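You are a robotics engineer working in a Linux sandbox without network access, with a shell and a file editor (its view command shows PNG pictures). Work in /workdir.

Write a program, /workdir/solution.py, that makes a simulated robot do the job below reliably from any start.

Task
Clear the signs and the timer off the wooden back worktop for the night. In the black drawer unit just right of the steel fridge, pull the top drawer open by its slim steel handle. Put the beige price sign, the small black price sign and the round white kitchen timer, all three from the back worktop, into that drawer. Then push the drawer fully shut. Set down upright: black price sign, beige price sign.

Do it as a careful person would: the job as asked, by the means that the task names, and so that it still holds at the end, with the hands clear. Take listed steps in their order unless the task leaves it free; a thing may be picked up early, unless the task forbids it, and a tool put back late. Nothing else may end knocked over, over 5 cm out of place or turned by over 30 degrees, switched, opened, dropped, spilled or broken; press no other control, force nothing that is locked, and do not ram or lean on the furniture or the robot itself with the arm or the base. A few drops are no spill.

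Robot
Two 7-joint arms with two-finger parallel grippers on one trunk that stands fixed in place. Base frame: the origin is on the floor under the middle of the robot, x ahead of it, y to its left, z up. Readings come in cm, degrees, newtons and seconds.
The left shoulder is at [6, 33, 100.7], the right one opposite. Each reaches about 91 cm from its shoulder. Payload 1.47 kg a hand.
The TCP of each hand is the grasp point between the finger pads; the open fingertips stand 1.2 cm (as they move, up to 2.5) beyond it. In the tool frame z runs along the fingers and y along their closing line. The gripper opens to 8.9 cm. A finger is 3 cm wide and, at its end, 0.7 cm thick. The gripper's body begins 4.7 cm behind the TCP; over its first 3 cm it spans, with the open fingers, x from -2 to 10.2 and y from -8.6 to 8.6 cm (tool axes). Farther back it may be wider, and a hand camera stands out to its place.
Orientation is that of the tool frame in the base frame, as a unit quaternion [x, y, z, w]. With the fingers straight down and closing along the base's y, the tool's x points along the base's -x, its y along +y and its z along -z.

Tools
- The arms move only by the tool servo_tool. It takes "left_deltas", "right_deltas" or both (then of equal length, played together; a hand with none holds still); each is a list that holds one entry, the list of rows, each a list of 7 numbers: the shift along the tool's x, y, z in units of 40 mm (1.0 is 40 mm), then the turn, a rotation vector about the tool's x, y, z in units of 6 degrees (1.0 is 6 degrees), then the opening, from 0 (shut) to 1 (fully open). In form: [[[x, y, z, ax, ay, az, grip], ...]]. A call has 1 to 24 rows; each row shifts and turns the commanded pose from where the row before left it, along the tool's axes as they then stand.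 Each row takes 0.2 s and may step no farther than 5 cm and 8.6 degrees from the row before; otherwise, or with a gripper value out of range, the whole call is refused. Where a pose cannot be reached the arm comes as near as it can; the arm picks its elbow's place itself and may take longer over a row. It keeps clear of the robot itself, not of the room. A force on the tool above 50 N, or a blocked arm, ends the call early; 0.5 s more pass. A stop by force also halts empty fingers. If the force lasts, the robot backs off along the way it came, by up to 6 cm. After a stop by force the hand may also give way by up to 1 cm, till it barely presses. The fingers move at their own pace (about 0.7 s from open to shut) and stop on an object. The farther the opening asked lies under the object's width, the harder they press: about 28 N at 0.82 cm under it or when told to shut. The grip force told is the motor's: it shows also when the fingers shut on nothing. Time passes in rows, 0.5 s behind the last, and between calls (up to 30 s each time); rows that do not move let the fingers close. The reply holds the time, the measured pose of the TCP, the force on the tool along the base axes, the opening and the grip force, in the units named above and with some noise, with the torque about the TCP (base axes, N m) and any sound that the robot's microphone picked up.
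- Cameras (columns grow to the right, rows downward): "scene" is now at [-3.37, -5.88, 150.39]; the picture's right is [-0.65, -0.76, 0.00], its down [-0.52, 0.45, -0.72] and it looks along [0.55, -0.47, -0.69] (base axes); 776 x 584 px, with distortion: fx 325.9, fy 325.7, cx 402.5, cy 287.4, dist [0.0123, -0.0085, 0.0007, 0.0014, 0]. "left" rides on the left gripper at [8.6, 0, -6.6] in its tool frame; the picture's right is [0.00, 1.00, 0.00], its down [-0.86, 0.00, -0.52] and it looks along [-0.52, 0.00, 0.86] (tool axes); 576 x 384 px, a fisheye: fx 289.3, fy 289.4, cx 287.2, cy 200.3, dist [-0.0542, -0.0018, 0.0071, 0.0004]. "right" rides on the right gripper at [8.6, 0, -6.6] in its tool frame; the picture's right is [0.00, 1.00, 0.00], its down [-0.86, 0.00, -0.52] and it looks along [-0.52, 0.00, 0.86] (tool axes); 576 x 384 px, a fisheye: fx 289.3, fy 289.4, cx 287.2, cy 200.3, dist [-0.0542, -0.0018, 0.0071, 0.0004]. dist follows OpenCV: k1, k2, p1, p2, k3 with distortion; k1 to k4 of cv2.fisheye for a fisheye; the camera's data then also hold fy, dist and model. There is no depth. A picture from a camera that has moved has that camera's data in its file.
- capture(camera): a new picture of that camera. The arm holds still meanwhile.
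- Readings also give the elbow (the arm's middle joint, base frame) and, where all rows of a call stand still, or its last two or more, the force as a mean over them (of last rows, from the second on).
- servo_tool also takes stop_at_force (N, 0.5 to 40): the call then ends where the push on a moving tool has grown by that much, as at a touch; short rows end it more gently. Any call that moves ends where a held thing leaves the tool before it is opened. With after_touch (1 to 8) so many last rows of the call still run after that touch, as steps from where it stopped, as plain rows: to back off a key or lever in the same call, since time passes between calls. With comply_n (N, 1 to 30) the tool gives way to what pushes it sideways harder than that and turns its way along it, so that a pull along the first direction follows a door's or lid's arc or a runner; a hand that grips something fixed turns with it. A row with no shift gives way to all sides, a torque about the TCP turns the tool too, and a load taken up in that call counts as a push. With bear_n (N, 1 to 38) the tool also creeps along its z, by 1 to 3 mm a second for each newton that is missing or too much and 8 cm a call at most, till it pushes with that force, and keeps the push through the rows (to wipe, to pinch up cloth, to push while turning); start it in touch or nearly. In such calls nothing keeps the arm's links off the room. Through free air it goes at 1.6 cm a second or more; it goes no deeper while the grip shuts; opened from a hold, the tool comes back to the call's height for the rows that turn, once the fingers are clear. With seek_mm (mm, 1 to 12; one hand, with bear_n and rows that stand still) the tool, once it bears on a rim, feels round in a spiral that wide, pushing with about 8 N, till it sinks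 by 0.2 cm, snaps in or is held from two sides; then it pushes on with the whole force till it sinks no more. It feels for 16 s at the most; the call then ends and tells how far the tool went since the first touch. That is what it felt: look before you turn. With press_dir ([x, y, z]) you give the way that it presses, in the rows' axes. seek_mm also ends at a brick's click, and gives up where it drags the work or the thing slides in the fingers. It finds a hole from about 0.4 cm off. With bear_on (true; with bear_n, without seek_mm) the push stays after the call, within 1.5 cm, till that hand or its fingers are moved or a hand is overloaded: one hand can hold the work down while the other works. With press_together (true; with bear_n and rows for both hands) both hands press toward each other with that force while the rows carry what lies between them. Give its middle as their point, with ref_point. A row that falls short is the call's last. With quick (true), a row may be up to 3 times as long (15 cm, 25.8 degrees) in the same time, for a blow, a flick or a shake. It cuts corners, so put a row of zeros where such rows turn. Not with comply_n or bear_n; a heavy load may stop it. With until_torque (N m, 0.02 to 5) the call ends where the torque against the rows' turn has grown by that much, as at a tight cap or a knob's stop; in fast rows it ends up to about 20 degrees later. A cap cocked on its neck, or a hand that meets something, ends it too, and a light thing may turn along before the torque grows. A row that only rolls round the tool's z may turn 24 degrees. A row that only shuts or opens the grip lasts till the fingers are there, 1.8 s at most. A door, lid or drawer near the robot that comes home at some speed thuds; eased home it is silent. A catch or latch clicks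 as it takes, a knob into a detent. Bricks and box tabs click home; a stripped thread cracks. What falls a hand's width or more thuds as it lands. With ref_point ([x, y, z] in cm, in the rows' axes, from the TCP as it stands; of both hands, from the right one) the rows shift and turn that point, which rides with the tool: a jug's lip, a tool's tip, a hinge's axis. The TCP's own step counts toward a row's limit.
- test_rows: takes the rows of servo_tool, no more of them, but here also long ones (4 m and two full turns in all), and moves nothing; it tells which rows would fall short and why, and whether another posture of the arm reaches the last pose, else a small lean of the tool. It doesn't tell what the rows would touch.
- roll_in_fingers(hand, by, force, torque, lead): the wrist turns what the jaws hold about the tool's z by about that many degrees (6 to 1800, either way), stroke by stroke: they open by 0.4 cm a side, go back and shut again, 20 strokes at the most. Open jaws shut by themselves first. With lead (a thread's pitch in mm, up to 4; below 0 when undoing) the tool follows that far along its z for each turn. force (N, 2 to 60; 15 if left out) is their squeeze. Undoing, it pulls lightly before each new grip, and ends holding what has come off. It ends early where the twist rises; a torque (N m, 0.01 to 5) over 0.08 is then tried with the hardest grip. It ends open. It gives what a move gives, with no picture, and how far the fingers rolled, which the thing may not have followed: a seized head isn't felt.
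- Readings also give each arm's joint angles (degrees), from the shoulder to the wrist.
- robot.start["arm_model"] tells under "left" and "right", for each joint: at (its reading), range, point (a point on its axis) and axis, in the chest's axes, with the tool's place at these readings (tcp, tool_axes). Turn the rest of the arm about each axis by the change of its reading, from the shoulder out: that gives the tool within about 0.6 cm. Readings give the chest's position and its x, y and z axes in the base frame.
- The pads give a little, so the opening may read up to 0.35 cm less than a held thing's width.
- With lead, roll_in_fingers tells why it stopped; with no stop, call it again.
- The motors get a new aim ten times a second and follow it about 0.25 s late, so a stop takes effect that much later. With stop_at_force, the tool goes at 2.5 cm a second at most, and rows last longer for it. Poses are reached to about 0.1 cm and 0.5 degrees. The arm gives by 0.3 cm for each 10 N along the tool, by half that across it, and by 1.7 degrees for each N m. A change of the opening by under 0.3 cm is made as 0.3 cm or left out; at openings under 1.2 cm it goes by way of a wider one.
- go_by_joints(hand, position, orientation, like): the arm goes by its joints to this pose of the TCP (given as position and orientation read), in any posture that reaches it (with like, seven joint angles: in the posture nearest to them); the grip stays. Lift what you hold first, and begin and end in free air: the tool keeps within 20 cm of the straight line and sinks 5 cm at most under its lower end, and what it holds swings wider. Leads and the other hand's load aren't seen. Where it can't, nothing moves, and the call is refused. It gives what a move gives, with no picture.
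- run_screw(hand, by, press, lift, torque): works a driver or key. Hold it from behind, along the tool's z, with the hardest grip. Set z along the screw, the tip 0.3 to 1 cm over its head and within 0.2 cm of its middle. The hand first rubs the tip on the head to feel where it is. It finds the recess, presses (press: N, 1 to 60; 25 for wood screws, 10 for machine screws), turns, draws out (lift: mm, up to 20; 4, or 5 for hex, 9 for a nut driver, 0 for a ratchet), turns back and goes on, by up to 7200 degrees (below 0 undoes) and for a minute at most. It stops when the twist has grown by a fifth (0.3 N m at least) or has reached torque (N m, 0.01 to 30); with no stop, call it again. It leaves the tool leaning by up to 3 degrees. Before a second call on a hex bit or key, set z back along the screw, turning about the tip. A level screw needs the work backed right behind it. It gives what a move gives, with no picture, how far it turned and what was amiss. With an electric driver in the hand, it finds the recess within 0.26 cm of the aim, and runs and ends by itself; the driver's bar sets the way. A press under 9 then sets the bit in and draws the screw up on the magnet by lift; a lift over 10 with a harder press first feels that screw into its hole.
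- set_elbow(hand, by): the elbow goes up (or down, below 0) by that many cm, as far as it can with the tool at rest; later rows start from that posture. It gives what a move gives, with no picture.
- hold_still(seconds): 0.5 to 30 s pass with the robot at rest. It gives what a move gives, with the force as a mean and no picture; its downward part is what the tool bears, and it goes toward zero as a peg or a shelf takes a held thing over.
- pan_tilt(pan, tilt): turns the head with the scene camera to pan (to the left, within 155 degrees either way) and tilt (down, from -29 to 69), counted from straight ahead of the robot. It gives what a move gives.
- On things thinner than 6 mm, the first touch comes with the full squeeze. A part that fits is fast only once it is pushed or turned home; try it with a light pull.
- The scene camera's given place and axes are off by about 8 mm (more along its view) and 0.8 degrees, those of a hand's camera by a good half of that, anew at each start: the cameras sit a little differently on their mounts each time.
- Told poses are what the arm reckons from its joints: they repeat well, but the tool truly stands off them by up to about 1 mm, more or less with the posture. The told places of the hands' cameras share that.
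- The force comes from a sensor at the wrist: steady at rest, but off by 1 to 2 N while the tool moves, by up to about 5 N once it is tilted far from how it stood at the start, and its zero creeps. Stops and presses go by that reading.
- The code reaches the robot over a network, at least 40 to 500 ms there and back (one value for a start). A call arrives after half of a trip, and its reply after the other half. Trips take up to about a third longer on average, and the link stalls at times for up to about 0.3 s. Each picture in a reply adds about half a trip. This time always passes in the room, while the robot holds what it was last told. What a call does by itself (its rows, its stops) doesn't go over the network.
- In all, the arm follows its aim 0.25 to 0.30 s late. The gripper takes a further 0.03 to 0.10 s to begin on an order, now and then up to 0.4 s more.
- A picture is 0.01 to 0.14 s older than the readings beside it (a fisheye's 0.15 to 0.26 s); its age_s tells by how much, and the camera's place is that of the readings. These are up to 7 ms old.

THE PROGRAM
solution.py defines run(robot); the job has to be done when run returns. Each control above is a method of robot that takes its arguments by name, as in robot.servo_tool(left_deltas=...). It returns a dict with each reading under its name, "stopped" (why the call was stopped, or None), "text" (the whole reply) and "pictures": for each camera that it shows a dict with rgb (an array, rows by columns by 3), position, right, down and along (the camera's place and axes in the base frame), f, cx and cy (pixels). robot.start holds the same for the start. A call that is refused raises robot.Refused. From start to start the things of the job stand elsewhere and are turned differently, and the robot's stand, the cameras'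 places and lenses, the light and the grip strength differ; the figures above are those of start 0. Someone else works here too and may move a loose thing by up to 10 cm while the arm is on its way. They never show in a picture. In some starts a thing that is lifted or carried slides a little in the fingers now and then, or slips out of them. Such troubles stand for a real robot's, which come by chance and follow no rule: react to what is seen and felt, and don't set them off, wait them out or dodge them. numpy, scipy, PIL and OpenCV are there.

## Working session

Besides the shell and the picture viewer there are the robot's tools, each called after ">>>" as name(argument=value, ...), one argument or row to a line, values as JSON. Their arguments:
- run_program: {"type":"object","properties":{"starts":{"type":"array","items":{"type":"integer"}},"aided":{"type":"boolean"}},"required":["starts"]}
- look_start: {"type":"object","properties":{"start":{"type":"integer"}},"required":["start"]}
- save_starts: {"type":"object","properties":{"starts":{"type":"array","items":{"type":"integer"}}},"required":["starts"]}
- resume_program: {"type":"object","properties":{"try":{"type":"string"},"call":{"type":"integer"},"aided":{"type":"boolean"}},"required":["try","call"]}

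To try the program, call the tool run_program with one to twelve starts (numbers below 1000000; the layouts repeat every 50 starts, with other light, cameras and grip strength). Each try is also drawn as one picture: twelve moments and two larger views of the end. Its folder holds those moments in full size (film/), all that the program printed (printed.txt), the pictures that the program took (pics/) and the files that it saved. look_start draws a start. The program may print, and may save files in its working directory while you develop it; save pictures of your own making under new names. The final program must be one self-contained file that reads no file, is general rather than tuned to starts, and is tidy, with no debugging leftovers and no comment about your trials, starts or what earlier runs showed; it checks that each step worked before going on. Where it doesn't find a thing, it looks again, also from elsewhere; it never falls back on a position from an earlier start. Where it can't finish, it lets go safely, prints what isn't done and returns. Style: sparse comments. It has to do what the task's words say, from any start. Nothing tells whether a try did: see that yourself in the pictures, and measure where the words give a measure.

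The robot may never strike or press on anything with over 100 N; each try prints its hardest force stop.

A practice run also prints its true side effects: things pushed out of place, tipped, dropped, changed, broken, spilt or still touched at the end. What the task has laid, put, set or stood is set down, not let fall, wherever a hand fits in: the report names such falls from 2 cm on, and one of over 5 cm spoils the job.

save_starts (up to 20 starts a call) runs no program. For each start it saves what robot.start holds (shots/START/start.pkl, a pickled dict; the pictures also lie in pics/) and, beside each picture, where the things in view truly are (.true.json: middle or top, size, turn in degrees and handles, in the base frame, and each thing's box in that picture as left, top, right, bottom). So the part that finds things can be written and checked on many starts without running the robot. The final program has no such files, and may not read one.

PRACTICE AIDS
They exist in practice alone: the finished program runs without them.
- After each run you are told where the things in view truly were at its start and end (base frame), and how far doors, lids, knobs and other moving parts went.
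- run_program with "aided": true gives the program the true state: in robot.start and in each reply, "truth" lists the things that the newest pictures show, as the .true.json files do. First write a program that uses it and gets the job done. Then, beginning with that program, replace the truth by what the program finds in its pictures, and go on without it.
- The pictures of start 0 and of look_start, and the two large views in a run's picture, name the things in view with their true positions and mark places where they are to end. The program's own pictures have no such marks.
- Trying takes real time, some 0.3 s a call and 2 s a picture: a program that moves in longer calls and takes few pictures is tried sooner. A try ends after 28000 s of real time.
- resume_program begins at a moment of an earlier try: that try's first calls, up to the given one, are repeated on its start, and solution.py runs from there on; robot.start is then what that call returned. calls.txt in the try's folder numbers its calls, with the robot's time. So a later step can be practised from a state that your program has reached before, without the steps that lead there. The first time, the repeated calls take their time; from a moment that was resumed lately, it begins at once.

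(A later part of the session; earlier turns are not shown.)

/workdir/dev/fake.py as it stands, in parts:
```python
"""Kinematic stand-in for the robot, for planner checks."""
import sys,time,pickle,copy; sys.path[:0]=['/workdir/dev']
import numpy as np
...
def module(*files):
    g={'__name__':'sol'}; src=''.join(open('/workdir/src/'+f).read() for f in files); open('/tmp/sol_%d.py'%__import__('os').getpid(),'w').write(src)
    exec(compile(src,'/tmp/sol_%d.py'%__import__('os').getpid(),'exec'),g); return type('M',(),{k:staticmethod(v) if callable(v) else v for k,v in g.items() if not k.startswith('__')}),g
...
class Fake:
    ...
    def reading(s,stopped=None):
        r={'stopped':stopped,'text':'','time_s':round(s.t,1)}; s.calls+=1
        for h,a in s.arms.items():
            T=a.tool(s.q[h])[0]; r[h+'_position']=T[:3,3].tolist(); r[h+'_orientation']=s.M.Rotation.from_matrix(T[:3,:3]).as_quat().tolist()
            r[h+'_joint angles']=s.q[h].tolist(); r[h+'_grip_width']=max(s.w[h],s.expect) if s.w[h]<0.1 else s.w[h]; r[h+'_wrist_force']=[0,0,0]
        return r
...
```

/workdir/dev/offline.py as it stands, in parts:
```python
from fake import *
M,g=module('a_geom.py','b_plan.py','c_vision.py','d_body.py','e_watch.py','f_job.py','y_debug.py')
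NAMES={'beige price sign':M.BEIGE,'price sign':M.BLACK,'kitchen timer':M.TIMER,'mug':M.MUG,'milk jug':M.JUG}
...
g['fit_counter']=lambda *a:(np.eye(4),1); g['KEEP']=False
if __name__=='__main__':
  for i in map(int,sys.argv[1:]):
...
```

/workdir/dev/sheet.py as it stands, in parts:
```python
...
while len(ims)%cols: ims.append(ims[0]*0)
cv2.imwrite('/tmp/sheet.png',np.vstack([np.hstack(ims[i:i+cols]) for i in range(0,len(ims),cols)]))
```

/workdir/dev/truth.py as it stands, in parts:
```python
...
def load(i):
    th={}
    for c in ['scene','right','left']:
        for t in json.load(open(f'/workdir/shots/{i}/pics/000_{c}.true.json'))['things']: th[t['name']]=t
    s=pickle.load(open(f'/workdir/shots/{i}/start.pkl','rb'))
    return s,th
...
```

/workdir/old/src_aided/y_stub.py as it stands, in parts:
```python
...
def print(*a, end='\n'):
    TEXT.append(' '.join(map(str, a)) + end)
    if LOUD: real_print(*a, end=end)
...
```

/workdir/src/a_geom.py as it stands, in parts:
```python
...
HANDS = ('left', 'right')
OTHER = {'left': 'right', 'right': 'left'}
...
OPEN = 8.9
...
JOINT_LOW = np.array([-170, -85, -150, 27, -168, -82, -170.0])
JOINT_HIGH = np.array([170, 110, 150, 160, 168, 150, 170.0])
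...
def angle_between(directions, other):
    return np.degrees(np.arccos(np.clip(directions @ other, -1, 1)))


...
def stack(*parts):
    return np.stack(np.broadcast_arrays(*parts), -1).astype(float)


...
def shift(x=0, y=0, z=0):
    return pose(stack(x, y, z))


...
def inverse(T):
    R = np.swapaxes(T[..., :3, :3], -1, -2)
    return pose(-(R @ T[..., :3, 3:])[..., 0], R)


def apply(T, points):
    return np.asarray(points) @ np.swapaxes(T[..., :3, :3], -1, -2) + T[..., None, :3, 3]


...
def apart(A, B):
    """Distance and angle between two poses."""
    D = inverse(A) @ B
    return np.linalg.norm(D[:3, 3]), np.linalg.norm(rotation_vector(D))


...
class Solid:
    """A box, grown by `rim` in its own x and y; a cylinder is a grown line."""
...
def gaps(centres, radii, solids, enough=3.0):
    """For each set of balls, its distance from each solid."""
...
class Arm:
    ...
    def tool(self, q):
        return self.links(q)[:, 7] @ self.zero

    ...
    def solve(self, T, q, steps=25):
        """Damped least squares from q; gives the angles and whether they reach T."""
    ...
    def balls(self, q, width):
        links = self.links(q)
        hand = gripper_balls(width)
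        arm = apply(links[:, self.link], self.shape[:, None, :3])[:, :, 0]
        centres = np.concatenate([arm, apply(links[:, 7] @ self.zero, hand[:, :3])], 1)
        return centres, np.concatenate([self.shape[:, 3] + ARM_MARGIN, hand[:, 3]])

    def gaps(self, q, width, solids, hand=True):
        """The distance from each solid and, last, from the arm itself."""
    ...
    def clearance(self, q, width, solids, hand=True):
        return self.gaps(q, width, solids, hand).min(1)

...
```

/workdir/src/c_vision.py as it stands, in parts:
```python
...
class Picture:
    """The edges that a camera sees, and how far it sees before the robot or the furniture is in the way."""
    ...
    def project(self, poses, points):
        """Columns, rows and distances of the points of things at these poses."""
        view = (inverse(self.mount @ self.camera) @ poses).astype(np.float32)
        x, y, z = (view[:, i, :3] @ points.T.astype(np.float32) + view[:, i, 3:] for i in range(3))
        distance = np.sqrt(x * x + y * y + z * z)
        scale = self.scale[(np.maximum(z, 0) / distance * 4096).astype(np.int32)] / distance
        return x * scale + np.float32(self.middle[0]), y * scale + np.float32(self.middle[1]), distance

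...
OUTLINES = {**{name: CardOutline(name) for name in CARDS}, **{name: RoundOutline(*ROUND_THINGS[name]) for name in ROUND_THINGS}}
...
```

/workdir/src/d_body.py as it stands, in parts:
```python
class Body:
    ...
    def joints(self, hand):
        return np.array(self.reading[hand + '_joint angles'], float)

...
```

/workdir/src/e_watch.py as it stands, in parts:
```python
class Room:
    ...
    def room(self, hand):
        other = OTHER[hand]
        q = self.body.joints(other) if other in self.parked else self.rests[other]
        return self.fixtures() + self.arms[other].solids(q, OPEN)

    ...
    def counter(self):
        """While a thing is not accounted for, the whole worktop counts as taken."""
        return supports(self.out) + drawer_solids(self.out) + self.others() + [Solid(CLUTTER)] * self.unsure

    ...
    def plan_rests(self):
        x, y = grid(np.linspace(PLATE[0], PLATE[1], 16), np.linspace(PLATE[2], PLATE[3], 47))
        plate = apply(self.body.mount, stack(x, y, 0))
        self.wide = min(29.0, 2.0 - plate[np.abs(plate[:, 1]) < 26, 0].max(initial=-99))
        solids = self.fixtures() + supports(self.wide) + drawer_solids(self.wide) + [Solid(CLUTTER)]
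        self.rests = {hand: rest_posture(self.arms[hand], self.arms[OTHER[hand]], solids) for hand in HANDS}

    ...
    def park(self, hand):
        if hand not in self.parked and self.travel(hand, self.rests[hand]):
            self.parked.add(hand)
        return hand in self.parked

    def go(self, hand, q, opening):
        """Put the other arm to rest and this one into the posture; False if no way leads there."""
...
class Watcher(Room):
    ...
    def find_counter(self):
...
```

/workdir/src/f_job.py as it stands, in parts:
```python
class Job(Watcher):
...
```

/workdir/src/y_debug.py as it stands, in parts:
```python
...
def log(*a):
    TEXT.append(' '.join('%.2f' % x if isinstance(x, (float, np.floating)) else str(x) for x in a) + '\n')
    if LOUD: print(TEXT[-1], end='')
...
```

```bash
cd /workdir; mkdir -p old/dev; mv dev/{data,td,tl,tl2,tl3,tnear,tv,tc,offfall,t1,t2,t3,t4,t5,t6,tcol,te,tn,ts,tw}.py dev/tl2.sh old/dev/; cat dev/fake.py dev/offline.py dev/all.sh
cat > dev/data.py <<'E'
import sys,pickle,glob,time; sys.path[:0]=['/workdir/dev']
import numpy as np,cv2
from fake import module,Fake
M,g=module('a_geom.py','b_plan.py','c_vision.py','d_body.py','e_watch.py','f_job.py')
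np.set_printoptions(precision=1,suppress=True,linewidth=200)
def run(name):
    f=glob.glob(f'/workdir/runs/{name}*/log.pkl')[0]; return pickle.load(open(f,'rb'))
def pic(e):
    d=dict(e['pic']); d['rgb']=cv2.imdecode(d.pop('png'),1); return d
def picture(e,mount=None):
    if 'P' not in e:
        P=e['P']=M.Picture(pic(e),e['mount']); P.camera=e['camera']; P.depth=e['depth'].astype(float)
    if mount is not None: e['P'].mount=mount
    return e['P']
def sheet(ims,cols,path='/tmp/sheet.png'):
    ims=list(ims)
    while len(ims)%cols: ims.append(ims[0]*0)
    cv2.imwrite(path,np.vstack([np.hstack(ims[i:i+cols]) for i in range(0,len(ims),cols)])[:,:,::-1])
def draw(P,T,outline,im=None,col=(0,255,0),zoom=1):
    if im is None: im=cv2.resize(P.rgb,None,fx=zoom,fy=zoom,interpolation=cv2.INTER_CUBIC)
    u,v,d=P.project(T[None],outline.reshape(-1,3)); uv=(np.stack([u[0],v[0]],1)+.5)*zoom-.5
    for a,b in uv.reshape(-1,2,2):
        if np.abs(a-b).max()<200*zoom and np.abs(a).max()<2000*zoom: cv2.line(im,tuple((a*16).astype(int).tolist()),tuple((b*16).astype(int).tolist()),col,1,cv2.LINE_AA,4)
    return im
def crop(P,point,half=80,z=2,T=None,name=None,label=''):
    u,v,_=P.project(np.eye(4)[None],np.array([point],float)); c=np.array([u.mean(),v.mean()]).clip(half,P.size-half).astype(int)*z
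    im=cv2.resize(P.rgb,None,fx=z,fy=z,interpolation=cv2.INTER_CUBIC)
    if T is not None:
        O=M.OUTLINES[name].edges; O=O.reshape(5,12,2,3)[:,:8].reshape(-1,2,3) if name in M.STANDS else O
        draw(P,T,O[::2],im,(0,255,0),z)
    im=im[c[1]-half*z:c[1]+half*z,c[0]-half*z:c[0]+half*z].copy(); cv2.putText(im,str(label),(3,14),0,.5,(255,255,0),1); return im
if __name__=='__main__':
    L=run(sys.argv[1]); pt=eval(sys.argv[2]); ns=eval(sys.argv[3]); half=int(sys.argv[4]) if len(sys.argv)>4 else 80
    sheet([crop(picture(L[i],L[-1]['mount']),pt,half,160//half or 1,label=i) for i in ns],4)
E
python3 dev/data.py 026_start52 '(15,-8,93)' '[7,11,12,13,16,17,18,19]'; sed -n 10,20p runs/026_start52/notes.txt
```

```text
"""Kinematic stand-in for the robot, for planner checks."""
import sys,time,pickle,copy; sys.path[:0]=['/workdir/dev']
import numpy as np
from truth import load,frame
def module(*files):
    g={'__name__':'sol'}; src=''.join(open('/workdir/src/'+f).read() for f in files); open('/tmp/sol_%d.py'%__import__('os').getpid(),'w').write(src)
    exec(compile(src,'/tmp/sol_%d.py'%__import__('os').getpid(),'exec'),g); return type('M',(),{k:staticmethod(v) if callable(v) else v for k,v in g.items() if not k.startswith('__')}),g
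class Refused(Exception): pass
class Fake:
    Refused=Refused
    def __init__(s,M,i):
        s.M=M; st,th=load(i); s.start=dict(st); s.arms={h:M.Arm(st,h) for h in M.HANDS}
        s.q={h:np.array(st[h+'_joint angles'],float) for h in M.HANDS}; s.w={h:8.9 for h in M.HANDS}; s.t=0; s.calls=0; s.obj=None
        o,yaw=frame(th); s.mount=M.inverse(M.pose((*o,0))@M.turn('z',yaw)); s.th=th; s.rng=np.random.default_rng(i); s.expect=0
    def reading(s,stopped=None):
        r={'stopped':stopped,'text':'','time_s':round(s.t,1)}; s.calls+=1
        for h,a in s.arms.items():
            T=a.tool(s.q[h])[0]; r[h+'_position']=T[:3,3].tolist(); r[h+'_orientation']=s.M.Rotation.from_matrix(T[:3,:3]).as_quat().tolist()
            r[h+'_joint angles']=s.q[h].tolist(); r[h+'_grip_width']=max(s.w[h],s.expect) if s.w[h]<0.1 else s.w[h]; r[h+'_wrist_force']=[0,0,0]
        return r
    def go_by_joints(s,hand,position,orientation,like):
        q=np.array(like)+s.rng.normal(size=7)*0.7; T=s.arms[hand].tool(np.array(like))
        q,ok=s.arms[hand].solve(T,q[None]); s.q[hand]=q[0]; s.t+=2; return s.reading()
    def pan_tilt(s,pan,tilt): return s.reading()
    def servo_tool(s,left_deltas=None,right_deltas=None,**o):
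        h='left' if left_deltas else 'right'; rows=np.array((left_deltas or right_deltas)[0]); a=s.arms[h]; T=a.tool(s.q[h])[0]
        assert len(rows)<=24 and (np.linalg.norm(rows[:,:3],axis=1)<=1.25).all() and (np.linalg.norm(rows[:,3:6],axis=1)<=8.6/6).all() and (rows[:,6]>=0).all() and (rows[:,6]<=1).all()
        for r in rows:
            T=T@s.M.pose(r[:3]*4,s.M.Rotation.from_rotvec(r[3:6]*6,degrees=True).as_matrix())
            q,ok=a.solve(T[None],s.q[h][None]); s.q[h]=q[0]; s.w[h]=r[6]*8.9; s.t+=.2
            if not ok[0]: s.short=getattr(s,'short',0)+1
        s.t+=.6; return s.reading()
from fake import *
M,g=module('a_geom.py','b_plan.py','c_vision.py','d_body.py','e_watch.py','f_job.py','y_debug.py')
NAMES={'beige price sign':M.BEIGE,'price sign':M.BLACK,'kitchen timer':M.TIMER,'mug':M.MUG,'milk jug':M.JUG}
OFF={M.BEIGE:(0,-1.85),M.BLACK:(0,-1.15),M.TIMER:(0,0),M.MUG:(-1.9,0),M.JUG:(-1.9,0)}
def true_pose(name,t,mount):
    c=M.apply(mount,[t['centre']])[0]; return M.pose((c[0],c[1],91))@M.turn('z',t['yaw']+M.placement(mount)[3])@M.shift(*OFF[name])
class Pic(g['Picture']):
    def __init__(s,cam): s.mount=np.eye(4); s.camera=cam
    def without(s,*a): return s
faces=[]
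class Off(g['Job']):
    def picture(s,camera,data=None): return Pic(s.body.tool(camera)@M.HAND_CAMERA)
    def find_counter(s):
        s.body.set_mount(s.body.robot.mount); s.true={k:true_pose(k,s.body.robot.th[n],s.body.mount) for n,k in NAMES.items() if n in s.body.robot.th}; s.true.update(s.extra)
    def measure_drawer(s,p=()):
        if p: s.out=3.
        else: s.look_along((-s.out,0,80.5),0,55,30); s.out*=s.out>1.5
    def sight(s,name,pictures,att,*a):
        T=s.things.get(name,s.true.get(name))
        if a and name in M.STANDS: faces.append(abs(M.unit(pictures[-1].camera[:3,3]-M.middle(name,T))@(T@M.turn('x',-14))[:3,1]))
        if T is None: print('  no truth',name); T=M.shift(50,30,91)
        return [(999,T)]
    def strays(s,*a): return set()
    def undisturbed(s,name,hand): s.body.robot.expect=M.GRIP_WIDTHS[name]; return True
    def slide(s,goal): s.body.robot.expect=1.17; super().slide(goal)
    def set_down(s,hand,opening,zero): s.body.move(hand,M.shift(z=-(3 if s.body.tool(hand)[2,3]<90 else 2.2))@s.body.tool(hand)); s.body.grip(hand,opening)
g['fit_counter']=lambda *a:(np.eye(4),1); g['KEEP']=False
if __name__=='__main__':
  for i in map(int,sys.argv[1:]):
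    r=Fake(M,i); j=Off(r); j.extra={}; t=time.time(); print('start',i); g['TEXT'].clear(); faces.clear()
    try: j.work()
    except M.Failure as e: print('  FAILURE',e)
    for l in g['TEXT']:
        if l[:2].isupper() or l.startswith('plan'): print(' ',l[:170],end='\n'*(len(l)>170))
    print('  done',round(time.time()-t),'s; sim',round(r.t),'calls',r.calls,'short',getattr(r,'short',0),'face',np.sort(faces)[:3].round(2).tolist(),flush=True)
export OMP_NUM_THREADS=1 OPENBLAS_NUM_THREADS=1; (python3 dev/offline.py $(seq 0 14) > /tmp/o1.txt 2>&1 &  python3 dev/offline.py $(seq 15 29) > /tmp/o2.txt 2>&1; wait); cat /tmp/o1.txt /tmp/o2.txt | grep -v "^  plan" | cut -c1-190 | paste -sd' ' | sed 's/start/\nstart/g; s/  */ /g'
stroke right 28.72 1.15
drawer 28.90 pic 10 t 84.30
plan timer right 2.84 8.90 pitch 50.00 [0. 0.] 1.95 [ -9.4 -12.5  76.8  -0. ] cpu 1
 sight beige sign [11] [  26.2  -20.4   91.  -101.7]  [329, 157, 148]
 sight beige sign [11, 12] [  26.1  -20.2   91.  -103.1]  [334, 125, 117]
plan beige sign right 11.22 8.90 pitch 46.00 [ 0. 56.] 3.34 [ -11.4   15.    76.8 -165. ] cpu 3
picked beige sign 0.28 t 125.30
  press 4.70 [-15.8  12.3  87. ] 0.32
carried beige sign [ -11.3   15.    76.8 -164.9] 
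 sight beige sign [14] [ -12.7   15.4   76.8 -163.4]  [258, 78, 77]
 sight beige sign [14, 15] [ -12.6   15.2   76.8 -163.4]  [457, 87, 37]
```

View /tmp/sheet.png

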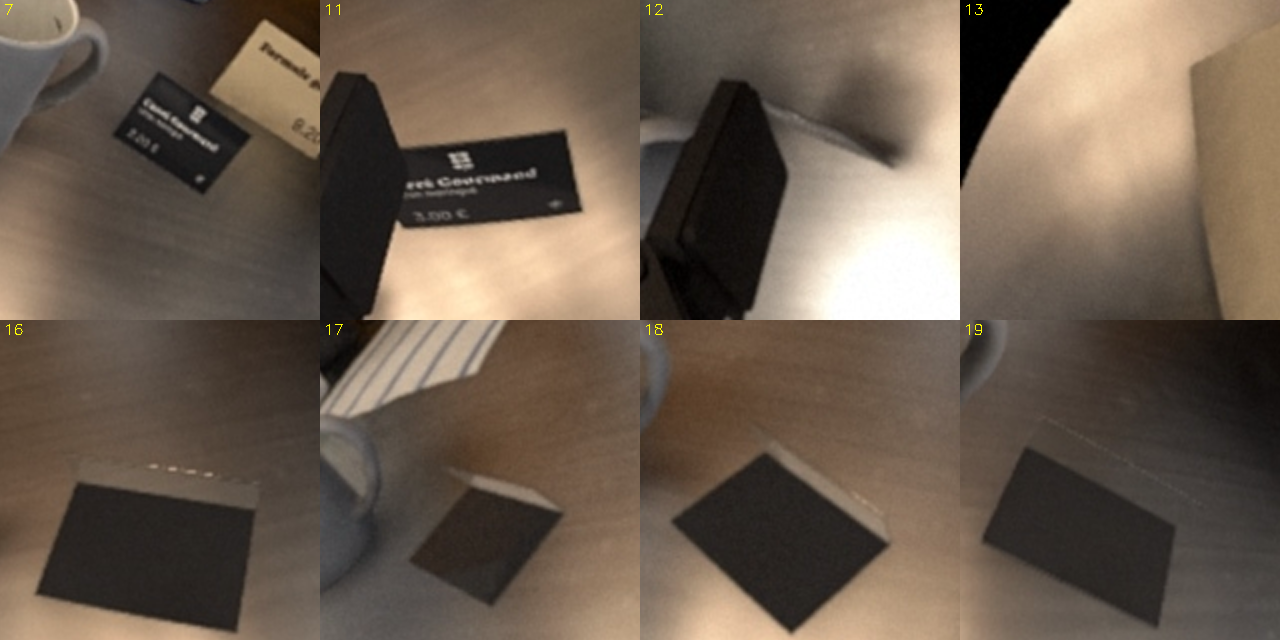

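```bash
cd /workdir; cat > src/x_swing.py <<'E'

def run(robot):
    job = Job(robot); job.find_counter(); job.plan_rests(); body = job.body
    data = []; old = robot.go_by_joints
    class R:
        Refused = robot.Refused
        def __getattr__(s, k): return getattr(robot, k)
        def go_by_joints(s, **k):
            a = body.joints(k['hand']); t = body.reading['time_s']
            try: r = old(**k)
            except robot.Refused as e:
                data.append((k['hand'], a, np.array(k['like']), None, str(e), 0)); raise
            data.append((k['hand'], a, np.array(k['like']), np.array(r[k['hand'] + '_joint angles']), r['text'], r['time_s'] - t)); return r
    body.robot = R()
    rng = np.random.default_rng(0)
    job.park('left'); job.park('right')
    for hand in HANDS:
        arm = job.arms[hand]; solids = job.room(hand) + job.counter()
        q = np.array([30, 0, 0, 110, 0, 20, 0]) + rng.normal(size=(3000, 7)) * (30, 30, 15, 22, 25, 60, 50)
        q = q[np.all((q > JOINT_LOW + 5) & (q < JOINT_HIGH - 5), 1)]
        q = q[(arm.clearance(q, OPEN, solids) > 2.9) & (arm.tool(q)[:, 2, 3] > 110) & (arm.tool(q)[:, 0, 3] < -5)]
        for goal in q[:45]: job.go(hand, goal, OPEN)
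    pickle.dump(data, open('swings.pkl', 'wb'))
E
dev/build.sh a_geom.py b_plan.py c_vision.py d_body.py e_watch.py f_job.py y_debug.py x_swing.py
```

```text
1692 /workdir/solution.py
```

>>> run_program(
  starts=[52],
  aided=true,
)

```text
start 52: the program ran to its end; ended at 366 s after 154 calls; force stops 0; side effects: none; picture: runs/027_start52/film.png
truly, at the start (base frame, cm): top right back counter drawer middle [83.5, 9.0, 78.8], slid to 3.0 (shut 0.0, open 47.5); kitchen timer middle [77.9, -24.2, 92.7], turned 117.0 degrees; price sign middle [79.5, -0.4, 93.9], turned -110.0 degrees; beige price sign middle [90.0, -12.1, 95.0], turned -103.0 degrees; oven door middle [65.1, -46.0, 122.9], turned to 0.0 degrees (shut 0.0, open 88.0)
truly, at the end (base frame, cm): top right back counter drawer middle [83.5, 9.0, 78.8], slid to 3.0 (shut 0.0, open 47.5); kitchen timer middle [77.9, -24.2, 92.7], turned 117.0 degrees; price sign middle [79.5, -0.4, 93.9], turned -110.0 degrees; beige price sign middle [90.0, -12.1, 95.0], turned -103.0 degrees; oven door middle [65.1, -46.0, 122.9], turned to 0.0 degrees (shut 0.0, open 88.0); right espresso machine steam knob middle [70.6, 55.5, 129.2], turned to 0.0 degrees (shut 0.0, open 90.0)
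truly, parts that move: top right back counter drawer slides from 0 (shut) to 475 (open) mm: 30 at the start, 30 to 30 on the way, 30 at the end; oven door turns from 0 (shut) to 88 (open) degrees: 0 at the start, 0 to 0 on the way, 0 at the end; right espresso machine steam knob turns from 0 (shut) to 90 (open) degrees: 0 at the start, 0 to 0 on the way, 0 at the end; dial turns from 0 (shut) to 355 (open) degrees: 0 at the start, 0 to 0 on the way, 0 at the end; oven power switch turns from -9 (shut) to 9 (open) degrees: 9 at the start, 9 to 9 on the way, 9 at the end
```

```bash
cd /workdir; cat > /tmp/sw.py <<'E'
import pickle,numpy as np
np.set_printoptions(precision=0,suppress=True,linewidth=200)
D=pickle.load(open('/workdir/runs/027_start52/swings.pkl','rb'))
print(len(D), sum(d[3] is None for d in D)); print(D[5][4][:900])
e=np.array([np.abs(d[3]-d[2]).max() for d in D if d[3] is not None]); print(np.sort(e).round(1).tolist())
for h,a,b,got,t,dt in D:
    if got is None: print(h,a,b,'REF',t[:200])
    elif np.abs(got-b).max()>6: print(h,a,b,got,round(dt,1))
E
python3 /tmp/sw.py
```

```text
154 1
time_s: 20.6
left_position: [18.74, -19.31, 135.11]
left_orientation: [0.335, -0.59, 0.711, 0.187]
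left_wrist_force: [-1.0, 0.1, 0.3]
left_torque: [0.08, -0.08, 0.05]
left_grip_width: 8.88
left_gripper_force: 0.0
left_joint angles: [69.3, -19.9, 6.2, 129.9, 0.4, -24.7, -44.1]
left_elbow: [3.7, 37.58, 130.0]
right_position: [43.28, -33.01, 161.32]
right_orientation: [0.675, -0.001, 0.738, 0.0]
right_wrist_force: [-0.2, 0.1, -0.1]
right_torque: [0.0, -0.04, 0.0]
right_grip_width: 8.88
right_gripper_force: 0.1
right_joint angles: [0.2, -34.9, -0.1, 95.0, -0.2, 24.8, 0.2]
right_elbow: [-6.5, -33.1, 127.7]
chest position: [0.02, 0.0, 100.7]
chest axes: [[1.0, 0.0, 0.0], [0.0, 1.0, 0.0], [0.0, 0.0, 1.0]]
head pan, tilt: [2.1, 47.9]
[0.1, 0.2, 0.2, 0.3, 0.3, 0.3, 0.3, 0.3, 0.3, 0.3, 0.3, 0.3, 0.3, 0.3, 0.3, 0.4, 0.4, 0.4, 0.5, 0.5, 0.5, 0.5, 0.6, 0.6, 0.6, 0.6, 0.6, 0.6, 0.6, 0.6, 0.6, 0.7, 0.7, 0.7, 0.7, 0.7, 0.8, 0.8, 0.8, 0.8, 0.8, 0.8, 0.9, 0.9, 0.9, 0.9, 0.9, 0.9, 1.0, 1.0, 1.0, 1.0, 1.0, 1.1, 1.1, 1.1, 1.1, 1.1, 1.1, 1.2, 1.2, 1.3, 1.3, 1.3, 1.3, 1.3, 1.3, 1.3, 1.4, 1.4, 1.4, 1.5, 1.5, 1.5, 1.6, 1.6, 1.7, 1.7, 1.8, 1.8, 1.9, 1.9, 2.0, 2.0, 2.0, 2.1, 2.1, 2.1, 2.1, 2.1, 2.2, 2.2, 2.3, 2.4, 2.4, 2.5, 2.5, 2.5, 2.5, 2.6, 2.6, 2.6, 2.7, 2.7, 2.7, 2.8, 2.8, 2.9, 3.1, 3.2, 3.2, 3.2, 3.3, 3.7, 4.4, 4.5, 4.7, 4.8, 5.2, 5.3, 5.4, 5.5, 5.6, 5.9, 6.0, 6.8, 6.9, 7.5, 9.1, 9.5, 9.6, 10.2, 12.4, 14.1, 15.5, 25.2, 47.9, 49.2, 49.3, 52.5, 63.1, 70.0, 77.5, 83.9, 101.3, 101.8, 101.9, 113.7, 127.5, 157.8, 178.8, 178.9, 178.9]
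left [ 32. -21.  -1. 116.   7.  29. -27.] [ 71. -20.   5. 130.   2. -25. -46.] [  7. -30.  41. 122. -52. -36.  24.] 2.3
left [-11. -42.   8. 132.  -4. -44.  44.] [ -8. -21.   9.  60.  10. -15.   5.] [-10. -22.   8.  61.   3. -15.  15.] 2.3
left [ 15. -58. -19. 134.   2.   3.  80.] [-63. -34.  19. 102.  21.  -9.  88.] [-62. -34.  18. 103.  15.  -9.  94.] 2.4
left [ 15. -29.  -9.  88.   9.  68. -24.] [ 24. -17.   8. 112.  40. -46.  18.] REF it found no way there; nothing moved
left [ 15. -29.  -9.  88.   9.  68. -24.] [ 19. -23.  -0. 100.  25.  11.  -3.] [-30. -28.  30.  94.  69.  27. -29.] 2.1
left [-30. -28.  30.  94.  69.  27. -29.] [ 24. -17.   8. 112.  40. -46.  18.] [-52. -45.  42.  99. 167.   8. -70.] 2.9
left [ -9. -30.  17. 108.  87. -20. -16.] [ 24. -17.   8. 112.  40. -46.  18.] [101. -26. -43. 106.  40. -62. -14.] 3.0
left [ 39. -36. -16. 141.   9.  26.  -3.] [ 20. -61.   8. 128.  14.  75.  22.] [  94.  -34.  -16.  100.  147.  -83. -111.] 4.0
left [ 30. -24.   2. 132.   3.   4.  31.] [ 40.  14.  -4. 136.  -9. -68.  42.] [   2.   -9.   36.  133.  170.   43. -129.] 4.1
left [   2.   -9.   36.  133.  170.   43. -129.] [ 16.  -9.  31. 137. 127. -11. -79.] [ 11.  -9.  34. 135. 135. -11. -88.] 2.2
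left [ 11.  -9.  34. 135. 135. -11. -88.] [ 28.   3.  14. 137.  59. -40. -18.] [ 18.   3.  24. 136.  60. -40. -20.] 2.2
left [ 18.   3.  24. 136.  60. -40. -20.] [ 40.  14.  -4. 136.  -9. -68.  42.] [  -2.  -10.   39.  133.  170.   44. -129.] 3.2
left [ 12. -10.  29. 131. 112. -15. -54.] [ 40.  14.  -4. 136.  -9. -68.  42.] [  -1.  -10.   38.  133.  170.   43. -129.] 2.4
left [ 29. -11.  -4.  97. -14. -18.  31.] [ 61. -32.   4. 127. -27. -10. -52.] [ 60. -31.   2. 126. -36. -10. -43.] 3.4
right [  0. -35.  -0.  95.  -0.  25.   0.] [ 78. -31. -18.  89. -48. -16. 105.] [ 80. -32. -17.  92. -36. -16.  91.] 2.8
right [ 20.   7.   3.  72. -48. -72.  38.] [  7.  -5.   5.  72. -35. -44.  33.] [ 14.  -5.  -2.  72. -36. -44.  32.] 1.8
right [-33.  -6. -22.  92.  -6.  91. -61.] [-14. -35. -20. 130.   8.  -3. -89.] [ -31.  -32.   -3.  124.   61.    3. -132.] 2.5
right [ 33. -13.  -0.  71. -40.  51. -10.] [ 24.   3.  -9.  69. -60. -39.  60.] [ 138.  -35.  -69.   65. -130.   -6.   76.] 3.1
right [ 76. -15. -36.  67. -94. -24.  70.] [ 24.   3.  -9.  69. -60. -39.  60.] [ 38.   4. -24.  68. -60. -40.  62.] 2.0
right [-16. -45.  24.  96.  15. 126.  -9.] [ 39. -12.  -1.  98.  42.  -0.  -6.] [ 141.  -22.  -68.   66.  110.  -35. -106.] 4.0
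right [ 141.  -22.  -68.   66.  110.  -35. -106.] [ 39. -12.  -1.  98.  42.  -0.  -6.] [ 141.  -22.  -68.   66.  110.  -35. -106.] 0.9
right [ 38. -12.  -1.  98.  42.  -0.  -6.] [ 20. -13.  -4.  87.  22.  -6.   4.] [ 17. -12.  -1.  86.  28.  -6.  -2.] 2.2
right [ 35. -22.   1.  86.   5.  40. -34.] [ 28.   5.  29.  86. -22. 132.  19.] [ 34.   4.  22.  86. -22. 131.  18.] 3.5
right [ 55. -30.   4.  91.   0.  34.  56.] [ 35. -17.   2. 114. -38. -39.  53.] [ 132.  -52.  -48.  105. -139.   19.  104.] 3.6
right [ 26. -33.  14.  80. -62.  65. -47.] [ 58.  -9.  13.  92. -28. -18.  -0.] [  9. -12.  47.  83. -59. -23.  43.] 2.7
right [-31. -31.   6. 117.   6.  34.  71.] [ 64. -69. -15. 118.  26.  46.  -7.] [-20. -50. -10. 112.  92. 104. -35.] 2.9
right [ 63. -69. -15. 117.  27.  46.  -7.] [ 18. -32.  26. 128. -13. -38.  -5.] [-38. -54.  38. 120. -39. -57.  58.] 3.1
right [-38. -54.  38. 120. -39. -57.  58.] [ 18. -32.  26. 128. -13. -38.  -5.] [ -3. -38.  34. 126. -28. -42.  20.] 1.6
right [-15. -15.  49. 115.  26.   6.  89.] [ 44.  14.  18.  99.  -3. -46.  69.] [ 11.  24.  66.  99.   2. -46.  44.] 2.7
right [  15.   -9.   11.   65.    3.  111. -160.] [  8.  -1.  39. 116. -34.  11. -91.] [ 20.  -1.  26. 116. -35.  12. -90.] 2.8
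```

```bash
cd /workdir; cat > /tmp/sw.py <<'E'
import sys; sys.path[:0]=['/workdir/dev']
from data import *
np.set_printoptions(precision=0,suppress=True,linewidth=200)
D=pickle.load(open('/workdir/runs/027_start52/swings.pkl','rb'))
st=pickle.load(open('/workdir/shots/2/start.pkl','rb')); A={h:M.Arm(st,h) for h in M.HANDS}
def feats(h,a,b):
    arm=A[h]; q=np.linspace(a,b,21); T=arm.tool(q); p=T[:,:3,3]
    bulge=np.linalg.norm(p-np.linspace(p[0],p[-1],21),axis=1).max(); sink=p[[0,-1],2].min()-p[:,2].min()
    links=arm.links(q); axes=(links[:,1:,:3,:3]@arm.axes[...,None])[...,0]; pts=M.apply(links[:,1:],arm.points[:,None])[:,:,0]
    J=np.concatenate([np.cross(axes,p[:,None]-pts),25*axes],2); s=np.linalg.svd(J,compute_uv=False)[:,-1]
    body=[M.Solid(r) for r in [M.PLATE]+M.MAST]; c,r=arm.balls(q,8.9); link=np.concatenate([arm.link,np.full(len(r)-len(arm.link),7)])
    gb=M.gaps(c[:,link>1],r[link>1],body,30)[:,:-1].min()
    i,j=np.nonzero((link[None]-link[:,None]>=3)); own=(np.linalg.norm(c[:,i]-c[:,j],axis=2)-r[i]-r[j]).min()
    o=A[M.OTHER[h]]; c2,r2=o.balls(np.array([0,-35,0,95,0,25,0.]),8.9); oth=(np.linalg.norm(c[:,:,None]-c2[0],axis=3)-r[:,None]-r2).min()
    tilt=M.angle_between(T[:,:3,2],M.BELOW); 
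    return np.array([bulge,sink,s.min(),s[-1],gb,own,oth,np.abs(a-b).max(),tilt[0],tilt.max(),tilt[-1],M.apart(T[0],T[-1])[1],np.linalg.norm(p[0]-p[-1])])
print('bulge sink smin send body own other dq tilt0 tiltmax tilt1 ang dist')
good=[]
for h,a,b,got,t,dt in D:
    if got is None or np.abs(got-b).max()>20: print(h[0],feats(h,a,b).round(1).tolist(),'|',feats(h,a,got).round().astype(int).tolist() if got is not None else '')
    else: good.append(feats(h,a,b))
for p in (0,10,50,90,100): print(np.percentile(good,p,axis=0).round(1).tolist())
E
python3 /tmp/sw.py
```

```text
bulge sink smin send body own other dq tilt0 tiltmax tilt1 ang dist
l [5.9, 0.0, 3.5, 3.8, 5.0, 9.7, 10.2, 53.7, 55.8, 94.6, 94.6, 66.0, 42.3] | [11, 0, 4, 5, 5, 8, 10, 65, 56, 97, 94, 66, 42]
l [9.3, 0.0, 3.0, 5.6, 15.0, 6.8, 36.4, 113.7, 54.7, 120.6, 120.6, 96.8, 11.5] | 
l [2.3, 0.0, 5.9, 5.9, 17.0, 13.0, 36.7, 56.9, 54.7, 93.3, 93.3, 48.2, 15.0] | [5, 0, 7, 7, 9, 14, 36, 60, 55, 93, 93, 48, 15]
l [4.5, 0.0, 2.4, 5.6, 9.0, 6.8, 36.4, 72.5, 93.1, 120.6, 120.6, 49.2, 3.8] | [4, 0, 5, 8, 1, 13, 29, 99, 93, 120, 120, 49, 4]
l [3.1, 0.0, 1.3, 5.6, 13.0, 6.8, 36.4, 47.5, 103.1, 120.6, 120.6, 22.2, 17.7] | [5, 0, 1, 8, 13, 4, 34, 111, 103, 120, 120, 22, 18]
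l [2.3, 0.0, 9.8, 12.6, 10.0, 13.2, 36.9, 48.7, 50.1, 50.1, 37.7, 18.9, 22.8] | [23, 0, 2, 10, 5, 0, 35, 138, 50, 96, 38, 19, 23]
l [3.6, 0.0, 2.4, 9.5, 15.0, 3.1, 31.5, 71.5, 67.5, 97.0, 97.0, 32.1, 15.1] | [9, 3, 5, 9, 15, 12, 29, 167, 67, 97, 97, 32, 15]
l [4.7, 0.0, 4.6, 9.5, 15.0, 3.1, 30.5, 69.1, 67.8, 97.0, 97.0, 49.5, 19.9] | [15, 11, 0, 9, 14, 8, 29, 110, 68, 97, 97, 50, 20]
l [13.0, 0.0, 1.1, 9.5, 14.0, 3.1, 31.0, 120.2, 55.3, 97.0, 97.0, 49.2, 17.7] | [7, 2, 1, 9, 14, 11, 29, 75, 55, 97, 97, 49, 18]
r [7.0, 0.0, 6.7, 6.7, 16.0, 11.4, 36.6, 93.8, 4.2, 86.2, 86.2, 89.5, 26.1] | [11, 0, 4, 4, 13, 11, 37, 88, 4, 86, 86, 90, 26]
r [6.7, 0.0, 0.3, 3.5, 15.0, 7.7, 21.8, 90.5, 79.6, 122.2, 122.1, 75.8, 14.6] | [18, 0, 3, 3, 15, 12, 22, 105, 80, 127, 122, 76, 15]
r [6.7, 0.0, 2.6, 2.6, 5.0, 6.8, 25.5, 126.0, 3.9, 94.1, 94.1, 98.2, 43.7] | [33, 0, 1, 3, 5, 7, 26, 161, 4, 128, 94, 98, 44]
r [13.0, 0.0, 1.0, 2.6, 15.0, 8.3, 25.6, 101.8, 94.2, 111.9, 94.1, 0.3, 0.0] | [0, 0, 3, 3, 19, 8, 26, 0, 94, 94, 94, 0, 0]
r [5.3, 0.0, 3.2, 4.8, 6.0, 7.8, 15.7, 73.0, 84.6, 113.2, 113.2, 51.5, 13.0] | [12, 0, 6, 7, 6, 13, 18, 139, 85, 113, 113, 51, 13]
r [10.7, 0.0, 1.6, 1.7, 3.0, 10.4, 3.2, 82.9, 94.4, 112.3, 112.3, 122.6, 47.8] | [10, 0, 2, 2, 0, 10, 3, 91, 94, 112, 112, 122, 48]
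r [12.0, 0.0, 10.2, 10.8, 13.0, 13.9, 36.4, 95.3, 60.3, 92.7, 92.7, 122.4, 46.4] | [10, 1, 10, 12, 13, 11, 36, 106, 60, 93, 93, 122, 46]
r [5.9, 0.0, 6.0, 6.0, 6.0, 7.9, 14.8, 83.9, 92.6, 114.4, 114.4, 70.4, 28.2] | [20, 0, 8, 8, 0, 5, 14, 103, 93, 134, 114, 71, 28]
r [6.3, 0.0, 6.0, 6.0, 4.0, 4.9, 14.7, 63.1, 114.5, 122.8, 114.4, 0.2, 0.1] | [3, 0, 7, 7, 4, 5, 15, 38, 114, 118, 114, 0, 0]
r [5.4, 0.0, 0.8, 6.9, 11.0, 6.6, 12.0, 58.7, 69.2, 114.0, 114.0, 61.6, 29.3] | [4, 0, 0, 7, 11, 7, 12, 53, 69, 114, 114, 62, 29]
[0.5, 0.0, 0.3, 1.0, 1.0, 0.4, 4.5, 10.4, 0.1, 25.2, 3.8, 0.1, 0.0]
[1.6, 0.0, 1.1, 2.7, 4.0, 4.1, 13.1, 34.5, 35.2, 61.5, 35.0, 19.8, 13.1]
[5.1, 0.0, 5.0, 7.3, 13.0, 10.5, 29.1, 59.4, 96.7, 112.0, 92.7, 68.4, 33.1]
[10.4, 0.0, 9.3, 10.5, 17.0, 13.3, 36.6, 99.3, 144.8, 155.3, 144.8, 110.6, 50.9]
[13.0, 3.1, 12.4, 16.1, 18.0, 14.0, 38.1, 145.0, 174.4, 174.4, 174.4, 180.0, 71.1]
```

```bash
cd /workdir; cat > /tmp/sw2.py <<'E'
import sys; sys.path[:0]=['/workdir/dev']
from data import *
np.set_printoptions(precision=0,suppress=True,linewidth=200)
D=pickle.load(open('/workdir/runs/027_start52/swings.pkl','rb'))
st=pickle.load(open('/workdir/shots/2/start.pkl','rb')); A={h:M.Arm(st,h) for h in M.HANDS}
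def feats(h,a,b):
    arm=A[h]; q=np.linspace(a,b,21); T=arm.tool(q); links=arm.links(q); pts=M.apply(links[:,1:],arm.points[:,None])[:,:,0]
    P={'elbow':pts[:,3],'j6':pts[:,5],'tcp':T[:,:3,3],'flange':(T@M.shift(z=-17))[:,:3,3],'cam':(T@M.HAND_CAMERA)[:,:3,3]}
    f={}
    for k,p in P.items():
        f[k+' dz']=p[-1,2]-p[0,2]; f[k+' dx']=p[-1,0]-p[0,0]; f[k+' minz']=p[:,2].min(); f[k+' maxz']=p[:,2].max(); f[k+' under']=P['tcp'][[0,-1],2].min()-p[:,2].min(); f[k+' under1']=P['tcp'][-1,2]-p[:,2].min()
        f[k+' bulge']=np.linalg.norm(p-np.linspace(p[0],p[-1],21),axis=1).max(); f[k+' dist']=np.linalg.norm(p[-1]-p[0])
        f[k+' dr']=np.diff(np.linalg.norm(p[[0,-1]]-arm.points[1],axis=1))[0]
    for i in range(7): f['dq%d'%(i+1)]=b[i]-a[i]; f['|dq%d|'%(i+1)]=abs(b[i]-a[i]); f['q%d'%(i+1)]=b[i]; f['|q%d|'%(i+1)]=abs(b[i])
    t=M.angle_between(T[:,:3,2],M.BELOW); f['dtilt']=t[-1]-t[0]
    s,ok=arm.solve(T[-1:],a[None],60); f['ik from now']=np.abs(s[0]-b).max()
    return f
F=[feats(*d[:3]) for d in D]; y=np.array([d[3] is None or np.abs(d[3]-d[2]).max()>20 for d in D])
r=[]
for k in F[0]:
    x=np.array([f[k] for f in F]); r.append(((x[y][:,None]>x[~y]).mean(),k,np.percentile(x[y],(0,20,50,80,100)),np.percentile(x[~y],(0,10,50,90,100))))
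for a,k,p,p2 in sorted(r,key=lambda t:-abs(t[0]-.5))[:12]: print(round(a,2),k,p,p2)
for i in range(len(D)):
    if y[i] or y[i-1]: print(i,'X' if y[i] else ' ',D[i][1],D[i][2],round(F[i]['ik from now']))
E
python3 /tmp/sw2.py
```

```text
0.0 tcp under [0. 0. 0. 0. 0.] [0. 0. 0. 0. 3.]
0.22 j6 dz [-24. -15.  -9.  -7.  14.] [-34. -14.  -0.  16.  35.]
0.22 dq6 [-126.  -87.  -57.  -10.   49.] [-129.  -63.    2.   69.  100.]
0.76 dtilt [-12.  18.  29.  43.  90.] [-122.  -62.   -0.   52.  102.]
0.27 q6 [-68. -46. -38.  -0.  75.] [-74. -47.  10.  77. 143.]
0.27 cam dist [ 0.  7. 16. 32. 43.] [ 0. 12. 31. 52. 72.]
0.3 tcp dist [ 0. 12. 18. 35. 48.] [ 0. 13. 33. 51. 71.]
0.7 dq2 [-38.   4.  12.  26.  38.] [-46. -24.  -1.  23.  54.]
0.7 q4 [ 69.  99. 114. 130. 136.] [ 46.  73. 102. 128. 145.]
0.7 |q4| [ 69.  99. 114. 130. 136.] [ 46.  73. 102. 128. 145.]
0.68 |dq6| [ 12.  32.  57.  87. 126.] [  0.   5.  42.  80. 129.]
0.32 tcp maxz [113. 131. 151. 156. 165.] [105. 126. 158. 176. 190.]
4 X [ 32. -21.  -1. 116.   7.  29. -27.] [ 71. -20.   5. 130.   2. -25. -46.] 5
5   [  7. -30.  41. 122. -52. -36.  24.] [ 71. -20.   5. 130.   2. -25. -46.] 70
30 X [ 15. -29.  -9.  88.   9.  68. -24.] [ 24. -17.   8. 112.  40. -46.  18.] 1
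31 X [ 15. -29.  -9.  88.   9.  68. -24.] [ 19. -23.  -0. 100.  25.  11.  -3.] 3
32 X [-30. -28.  30.  94.  69.  27. -29.] [ 24. -17.   8. 112.  40. -46.  18.] 107
33   [-52. -45.  42.  99. 167.   8. -70.] [-42. -42.  25. 106. 134.   5. -49.] 21
35 X [ -9. -30.  17. 108.  87. -20. -16.] [ 24. -17.   8. 112.  40. -46.  18.] 20
36   [101. -26. -43. 106.  40. -62. -14.] [ 43. -11.   9.  78.  53. -61.  46.] 80
55 X [ 39. -36. -16. 141.   9.  26.  -3.] [ 20. -61.   8. 128.  14.  75.  22.] 7
56   [  94.  -34.  -16.  100.  147.  -83. -111.] [ 57. -47.  -4. 114.  80.  -4. -44.] 41
59 X [ 30. -24.   2. 132.   3.   4.  31.] [ 40.  14.  -4. 136.  -9. -68.  42.] 1
60   [   2.   -9.   36.  133.  170.   43. -129.] [ 16.  -9.  31. 137. 127. -11. -79.] 45
62 X [ 18.   3.  24. 136.  60. -40. -20.] [ 40.  14.  -4. 136.  -9. -68.  42.] 22
63   [  -2.  -10.   39.  133.  170.   44. -129.] [ 14. -10.  27. 131. 108. -16. -51.] 66
64 X [ 12. -10.  29. 131. 112. -15. -54.] [ 40.  14.  -4. 136.  -9. -68.  42.] 179
65   [  -1.  -10.   38.  133.  170.   43. -129.] [ 22. -34.  15. 114.  76. -12. -46.] 66
87 X [-33.  -6. -22.  92.  -6.  91. -61.] [-14. -35. -20. 130.   8.  -3. -89.] 11
88   [ -31.  -32.   -3.  124.   61.    3. -132.] [-14. -35. -20. 130.   8.  -3. -89.] 52
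90 X [ 33. -13.  -0.  71. -40.  51. -10.] [ 24.   3.  -9.  69. -60. -39.  60.] 100
91   [ 138.  -35.  -69.   65. -130.   -6.   76.] [ 81. -16. -39.  67. -95. -23.  68.] 24
96 X [-16. -45.  24.  96.  15. 126.  -9.] [ 39. -12.  -1.  98.  42.  -0.  -6.] 66
97 X [ 141.  -22.  -68.   66.  110.  -35. -106.] [ 39. -12.  -1.  98.  42.  -0.  -6.] 102
98   [ 141.  -22.  -68.   66.  110.  -35. -106.] [ 90. -17. -34.  82.  76. -18. -56.] 29
106 X [ 55. -30.   4.  91.   0.  34.  56.] [ 35. -17.   2. 114. -38. -39.  53.] 35
107   [ 132.  -52.  -48.  105. -139.   19.  104.] [ 35. -17.   2. 114. -38. -39.  53.] 101
116 X [ 26. -33.  14.  80. -62.  65. -47.] [ 58.  -9.  13.  92. -28. -18.  -0.] 19
117   [  9. -12.  47.  83. -59. -23.  43.] [ 58.  -9.  13.  92. -28. -18.  -0.] 49
128 X [-31. -31.   6. 117.   6.  34.  71.] [ 64. -69. -15. 118.  26.  46.  -7.] 0
129   [-20. -50. -10. 112.  92. 104. -35.] [ 22. -60. -13. 115.  59.  75. -21.] 43
131 X [ 63. -69. -15. 117.  27.  46.  -7.] [ 18. -32.  26. 128. -13. -38.  -5.] 38
132 X [-38. -54.  38. 120. -39. -57.  58.] [ 18. -32.  26. 128. -13. -38.  -5.] 63
133   [ -3. -38.  34. 126. -28. -42.  20.] [ 18. -32.  26. 128. -13. -38.  -5.] 25
136 X [-15. -15.  49. 115.  26.   6.  89.] [ 44.  14.  18.  99.  -3. -46.  69.] 48
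137   [ 11.  24.  66.  99.   2. -46.  44.] [ 44.  14.  18.  99.  -3. -46.  69.] 48
```

```bash
cd /workdir; cat > src/x_swing.py <<'E'

def run(robot):
    job = Job(robot); job.find_counter(); job.plan_rests(); body = job.body
    job.park('left'); job.park('right'); hand = 'right'; arm = job.arms[hand]; lines = []
    def direct(b):
        T = (inverse(body.mount) @ arm.tool(b))[0]; t = body.reading['time_s']
        try: body.reading = robot.go_by_joints(hand=hand, position=T[:3, 3].tolist(), like=b.tolist(), orientation=Rotation.from_matrix(T[:3, :3]).as_quat().tolist())
        except robot.Refused: return 'REF'
        return '%s %.1f' % ('ok' if np.abs(body.joints(hand) - b).max() < 12 else body.joints(hand).round(), body.reading['time_s'] - t)
    def home(a):
        for _ in range(4):
            if np.abs(body.joints(hand) - a).max() < 3: return
            job.go(hand, a, OPEN)
    for a, b in (([0, -35, 0, 95, 0, 25, 0], [10, -28, 6, 114, -7, -21, 11]), ([15, -29, -9, 88, 9, 68, -24], [19, -23, 0, 100, 25, 11, -3]), ([39, -36, -16, 141, 9, 26, -3], [20, -61, 8, 128, 14, 75, 22])):
        a, b = np.array(a, float), np.array(b, float)
        for f in (1, 1, 0.95, 0.9, 0.8, 0.6, 0.4, 1.1, 1.3, 1.6):
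            home(a); lines.append('%s to %.2f %s' % (body.joints(hand).round(), f, direct(a + f * (b - a))))
        for f in (-0.3, 0.1, 0.25, 0.5, 0.75):
            home(a + f * (b - a)); lines.append('%s from %.2f %s' % (body.joints(hand).round(), f, direct(b)))
        home(b); lines.append('%s back %s' % (body.joints(hand).round(), direct(a)))
    open('swings.txt', 'w').write('\n'.join(lines))
E
dev/build.sh a_geom.py b_plan.py c_vision.py d_body.py e_watch.py f_job.py y_debug.py x_swing.py
```

```text
1690 /workdir/solution.py
```

>>> run_program(
  starts=[52],
  aided=true,
)

```text
start 52: the program ran to its end; ended at 297 s after 120 calls; force stops 0; side effects: none; picture: runs/028_start52/film.png
truly, at the start (base frame, cm): top right back counter drawer middle [83.5, 9.0, 78.8], slid to 3.0 (shut 0.0, open 47.5); kitchen timer middle [77.9, -24.2, 92.7], turned 117.0 degrees; price sign middle [79.5, -0.4, 93.9], turned -110.0 degrees; beige price sign middle [90.0, -12.1, 95.0], turned -103.0 degrees; oven door middle [65.1, -46.0, 122.9], turned to 0.0 degrees (shut 0.0, open 88.0)
truly, at the end (base frame, cm): top right back counter drawer middle [83.5, 9.0, 78.8], slid to 3.0 (shut 0.0, open 47.5); kitchen timer middle [77.9, -24.2, 92.7], turned 117.0 degrees; price sign middle [79.5, -0.4, 93.9], turned -110.0 degrees; beige price sign middle [90.0, -12.1, 95.0], turned -103.0 degrees; dial middle [77.9, -24.2, 95.8], turned to 0.0 degrees (shut 0.0, open 355.0); oven door middle [65.1, -46.0, 122.9], turned to 0.0 degrees (shut 0.0, open 88.0); mug middle [77.0, 12.7, 95.7], turned -70.0 degrees; right espresso machine steam knob middle [70.6, 55.5, 129.2], turned to 0.0 degrees (shut 0.0, open 90.0)
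truly, parts that move: top right back counter drawer slides from 0 (shut) to 475 (open) mm: 30 at the start, 30 to 30 on the way, 30 at the end; oven door turns from 0 (shut) to 88 (open) degrees: 0 at the start, 0 to 0 on the way, 0 at the end; right espresso machine steam knob turns from 0 (shut) to 90 (open) degrees: 0 at the start, 0 to 0 on the way, 0 at the end; dial turns from 0 (shut) to 355 (open) degrees: 0 at the start, 0 to 0 on the way, 0 at the end
```

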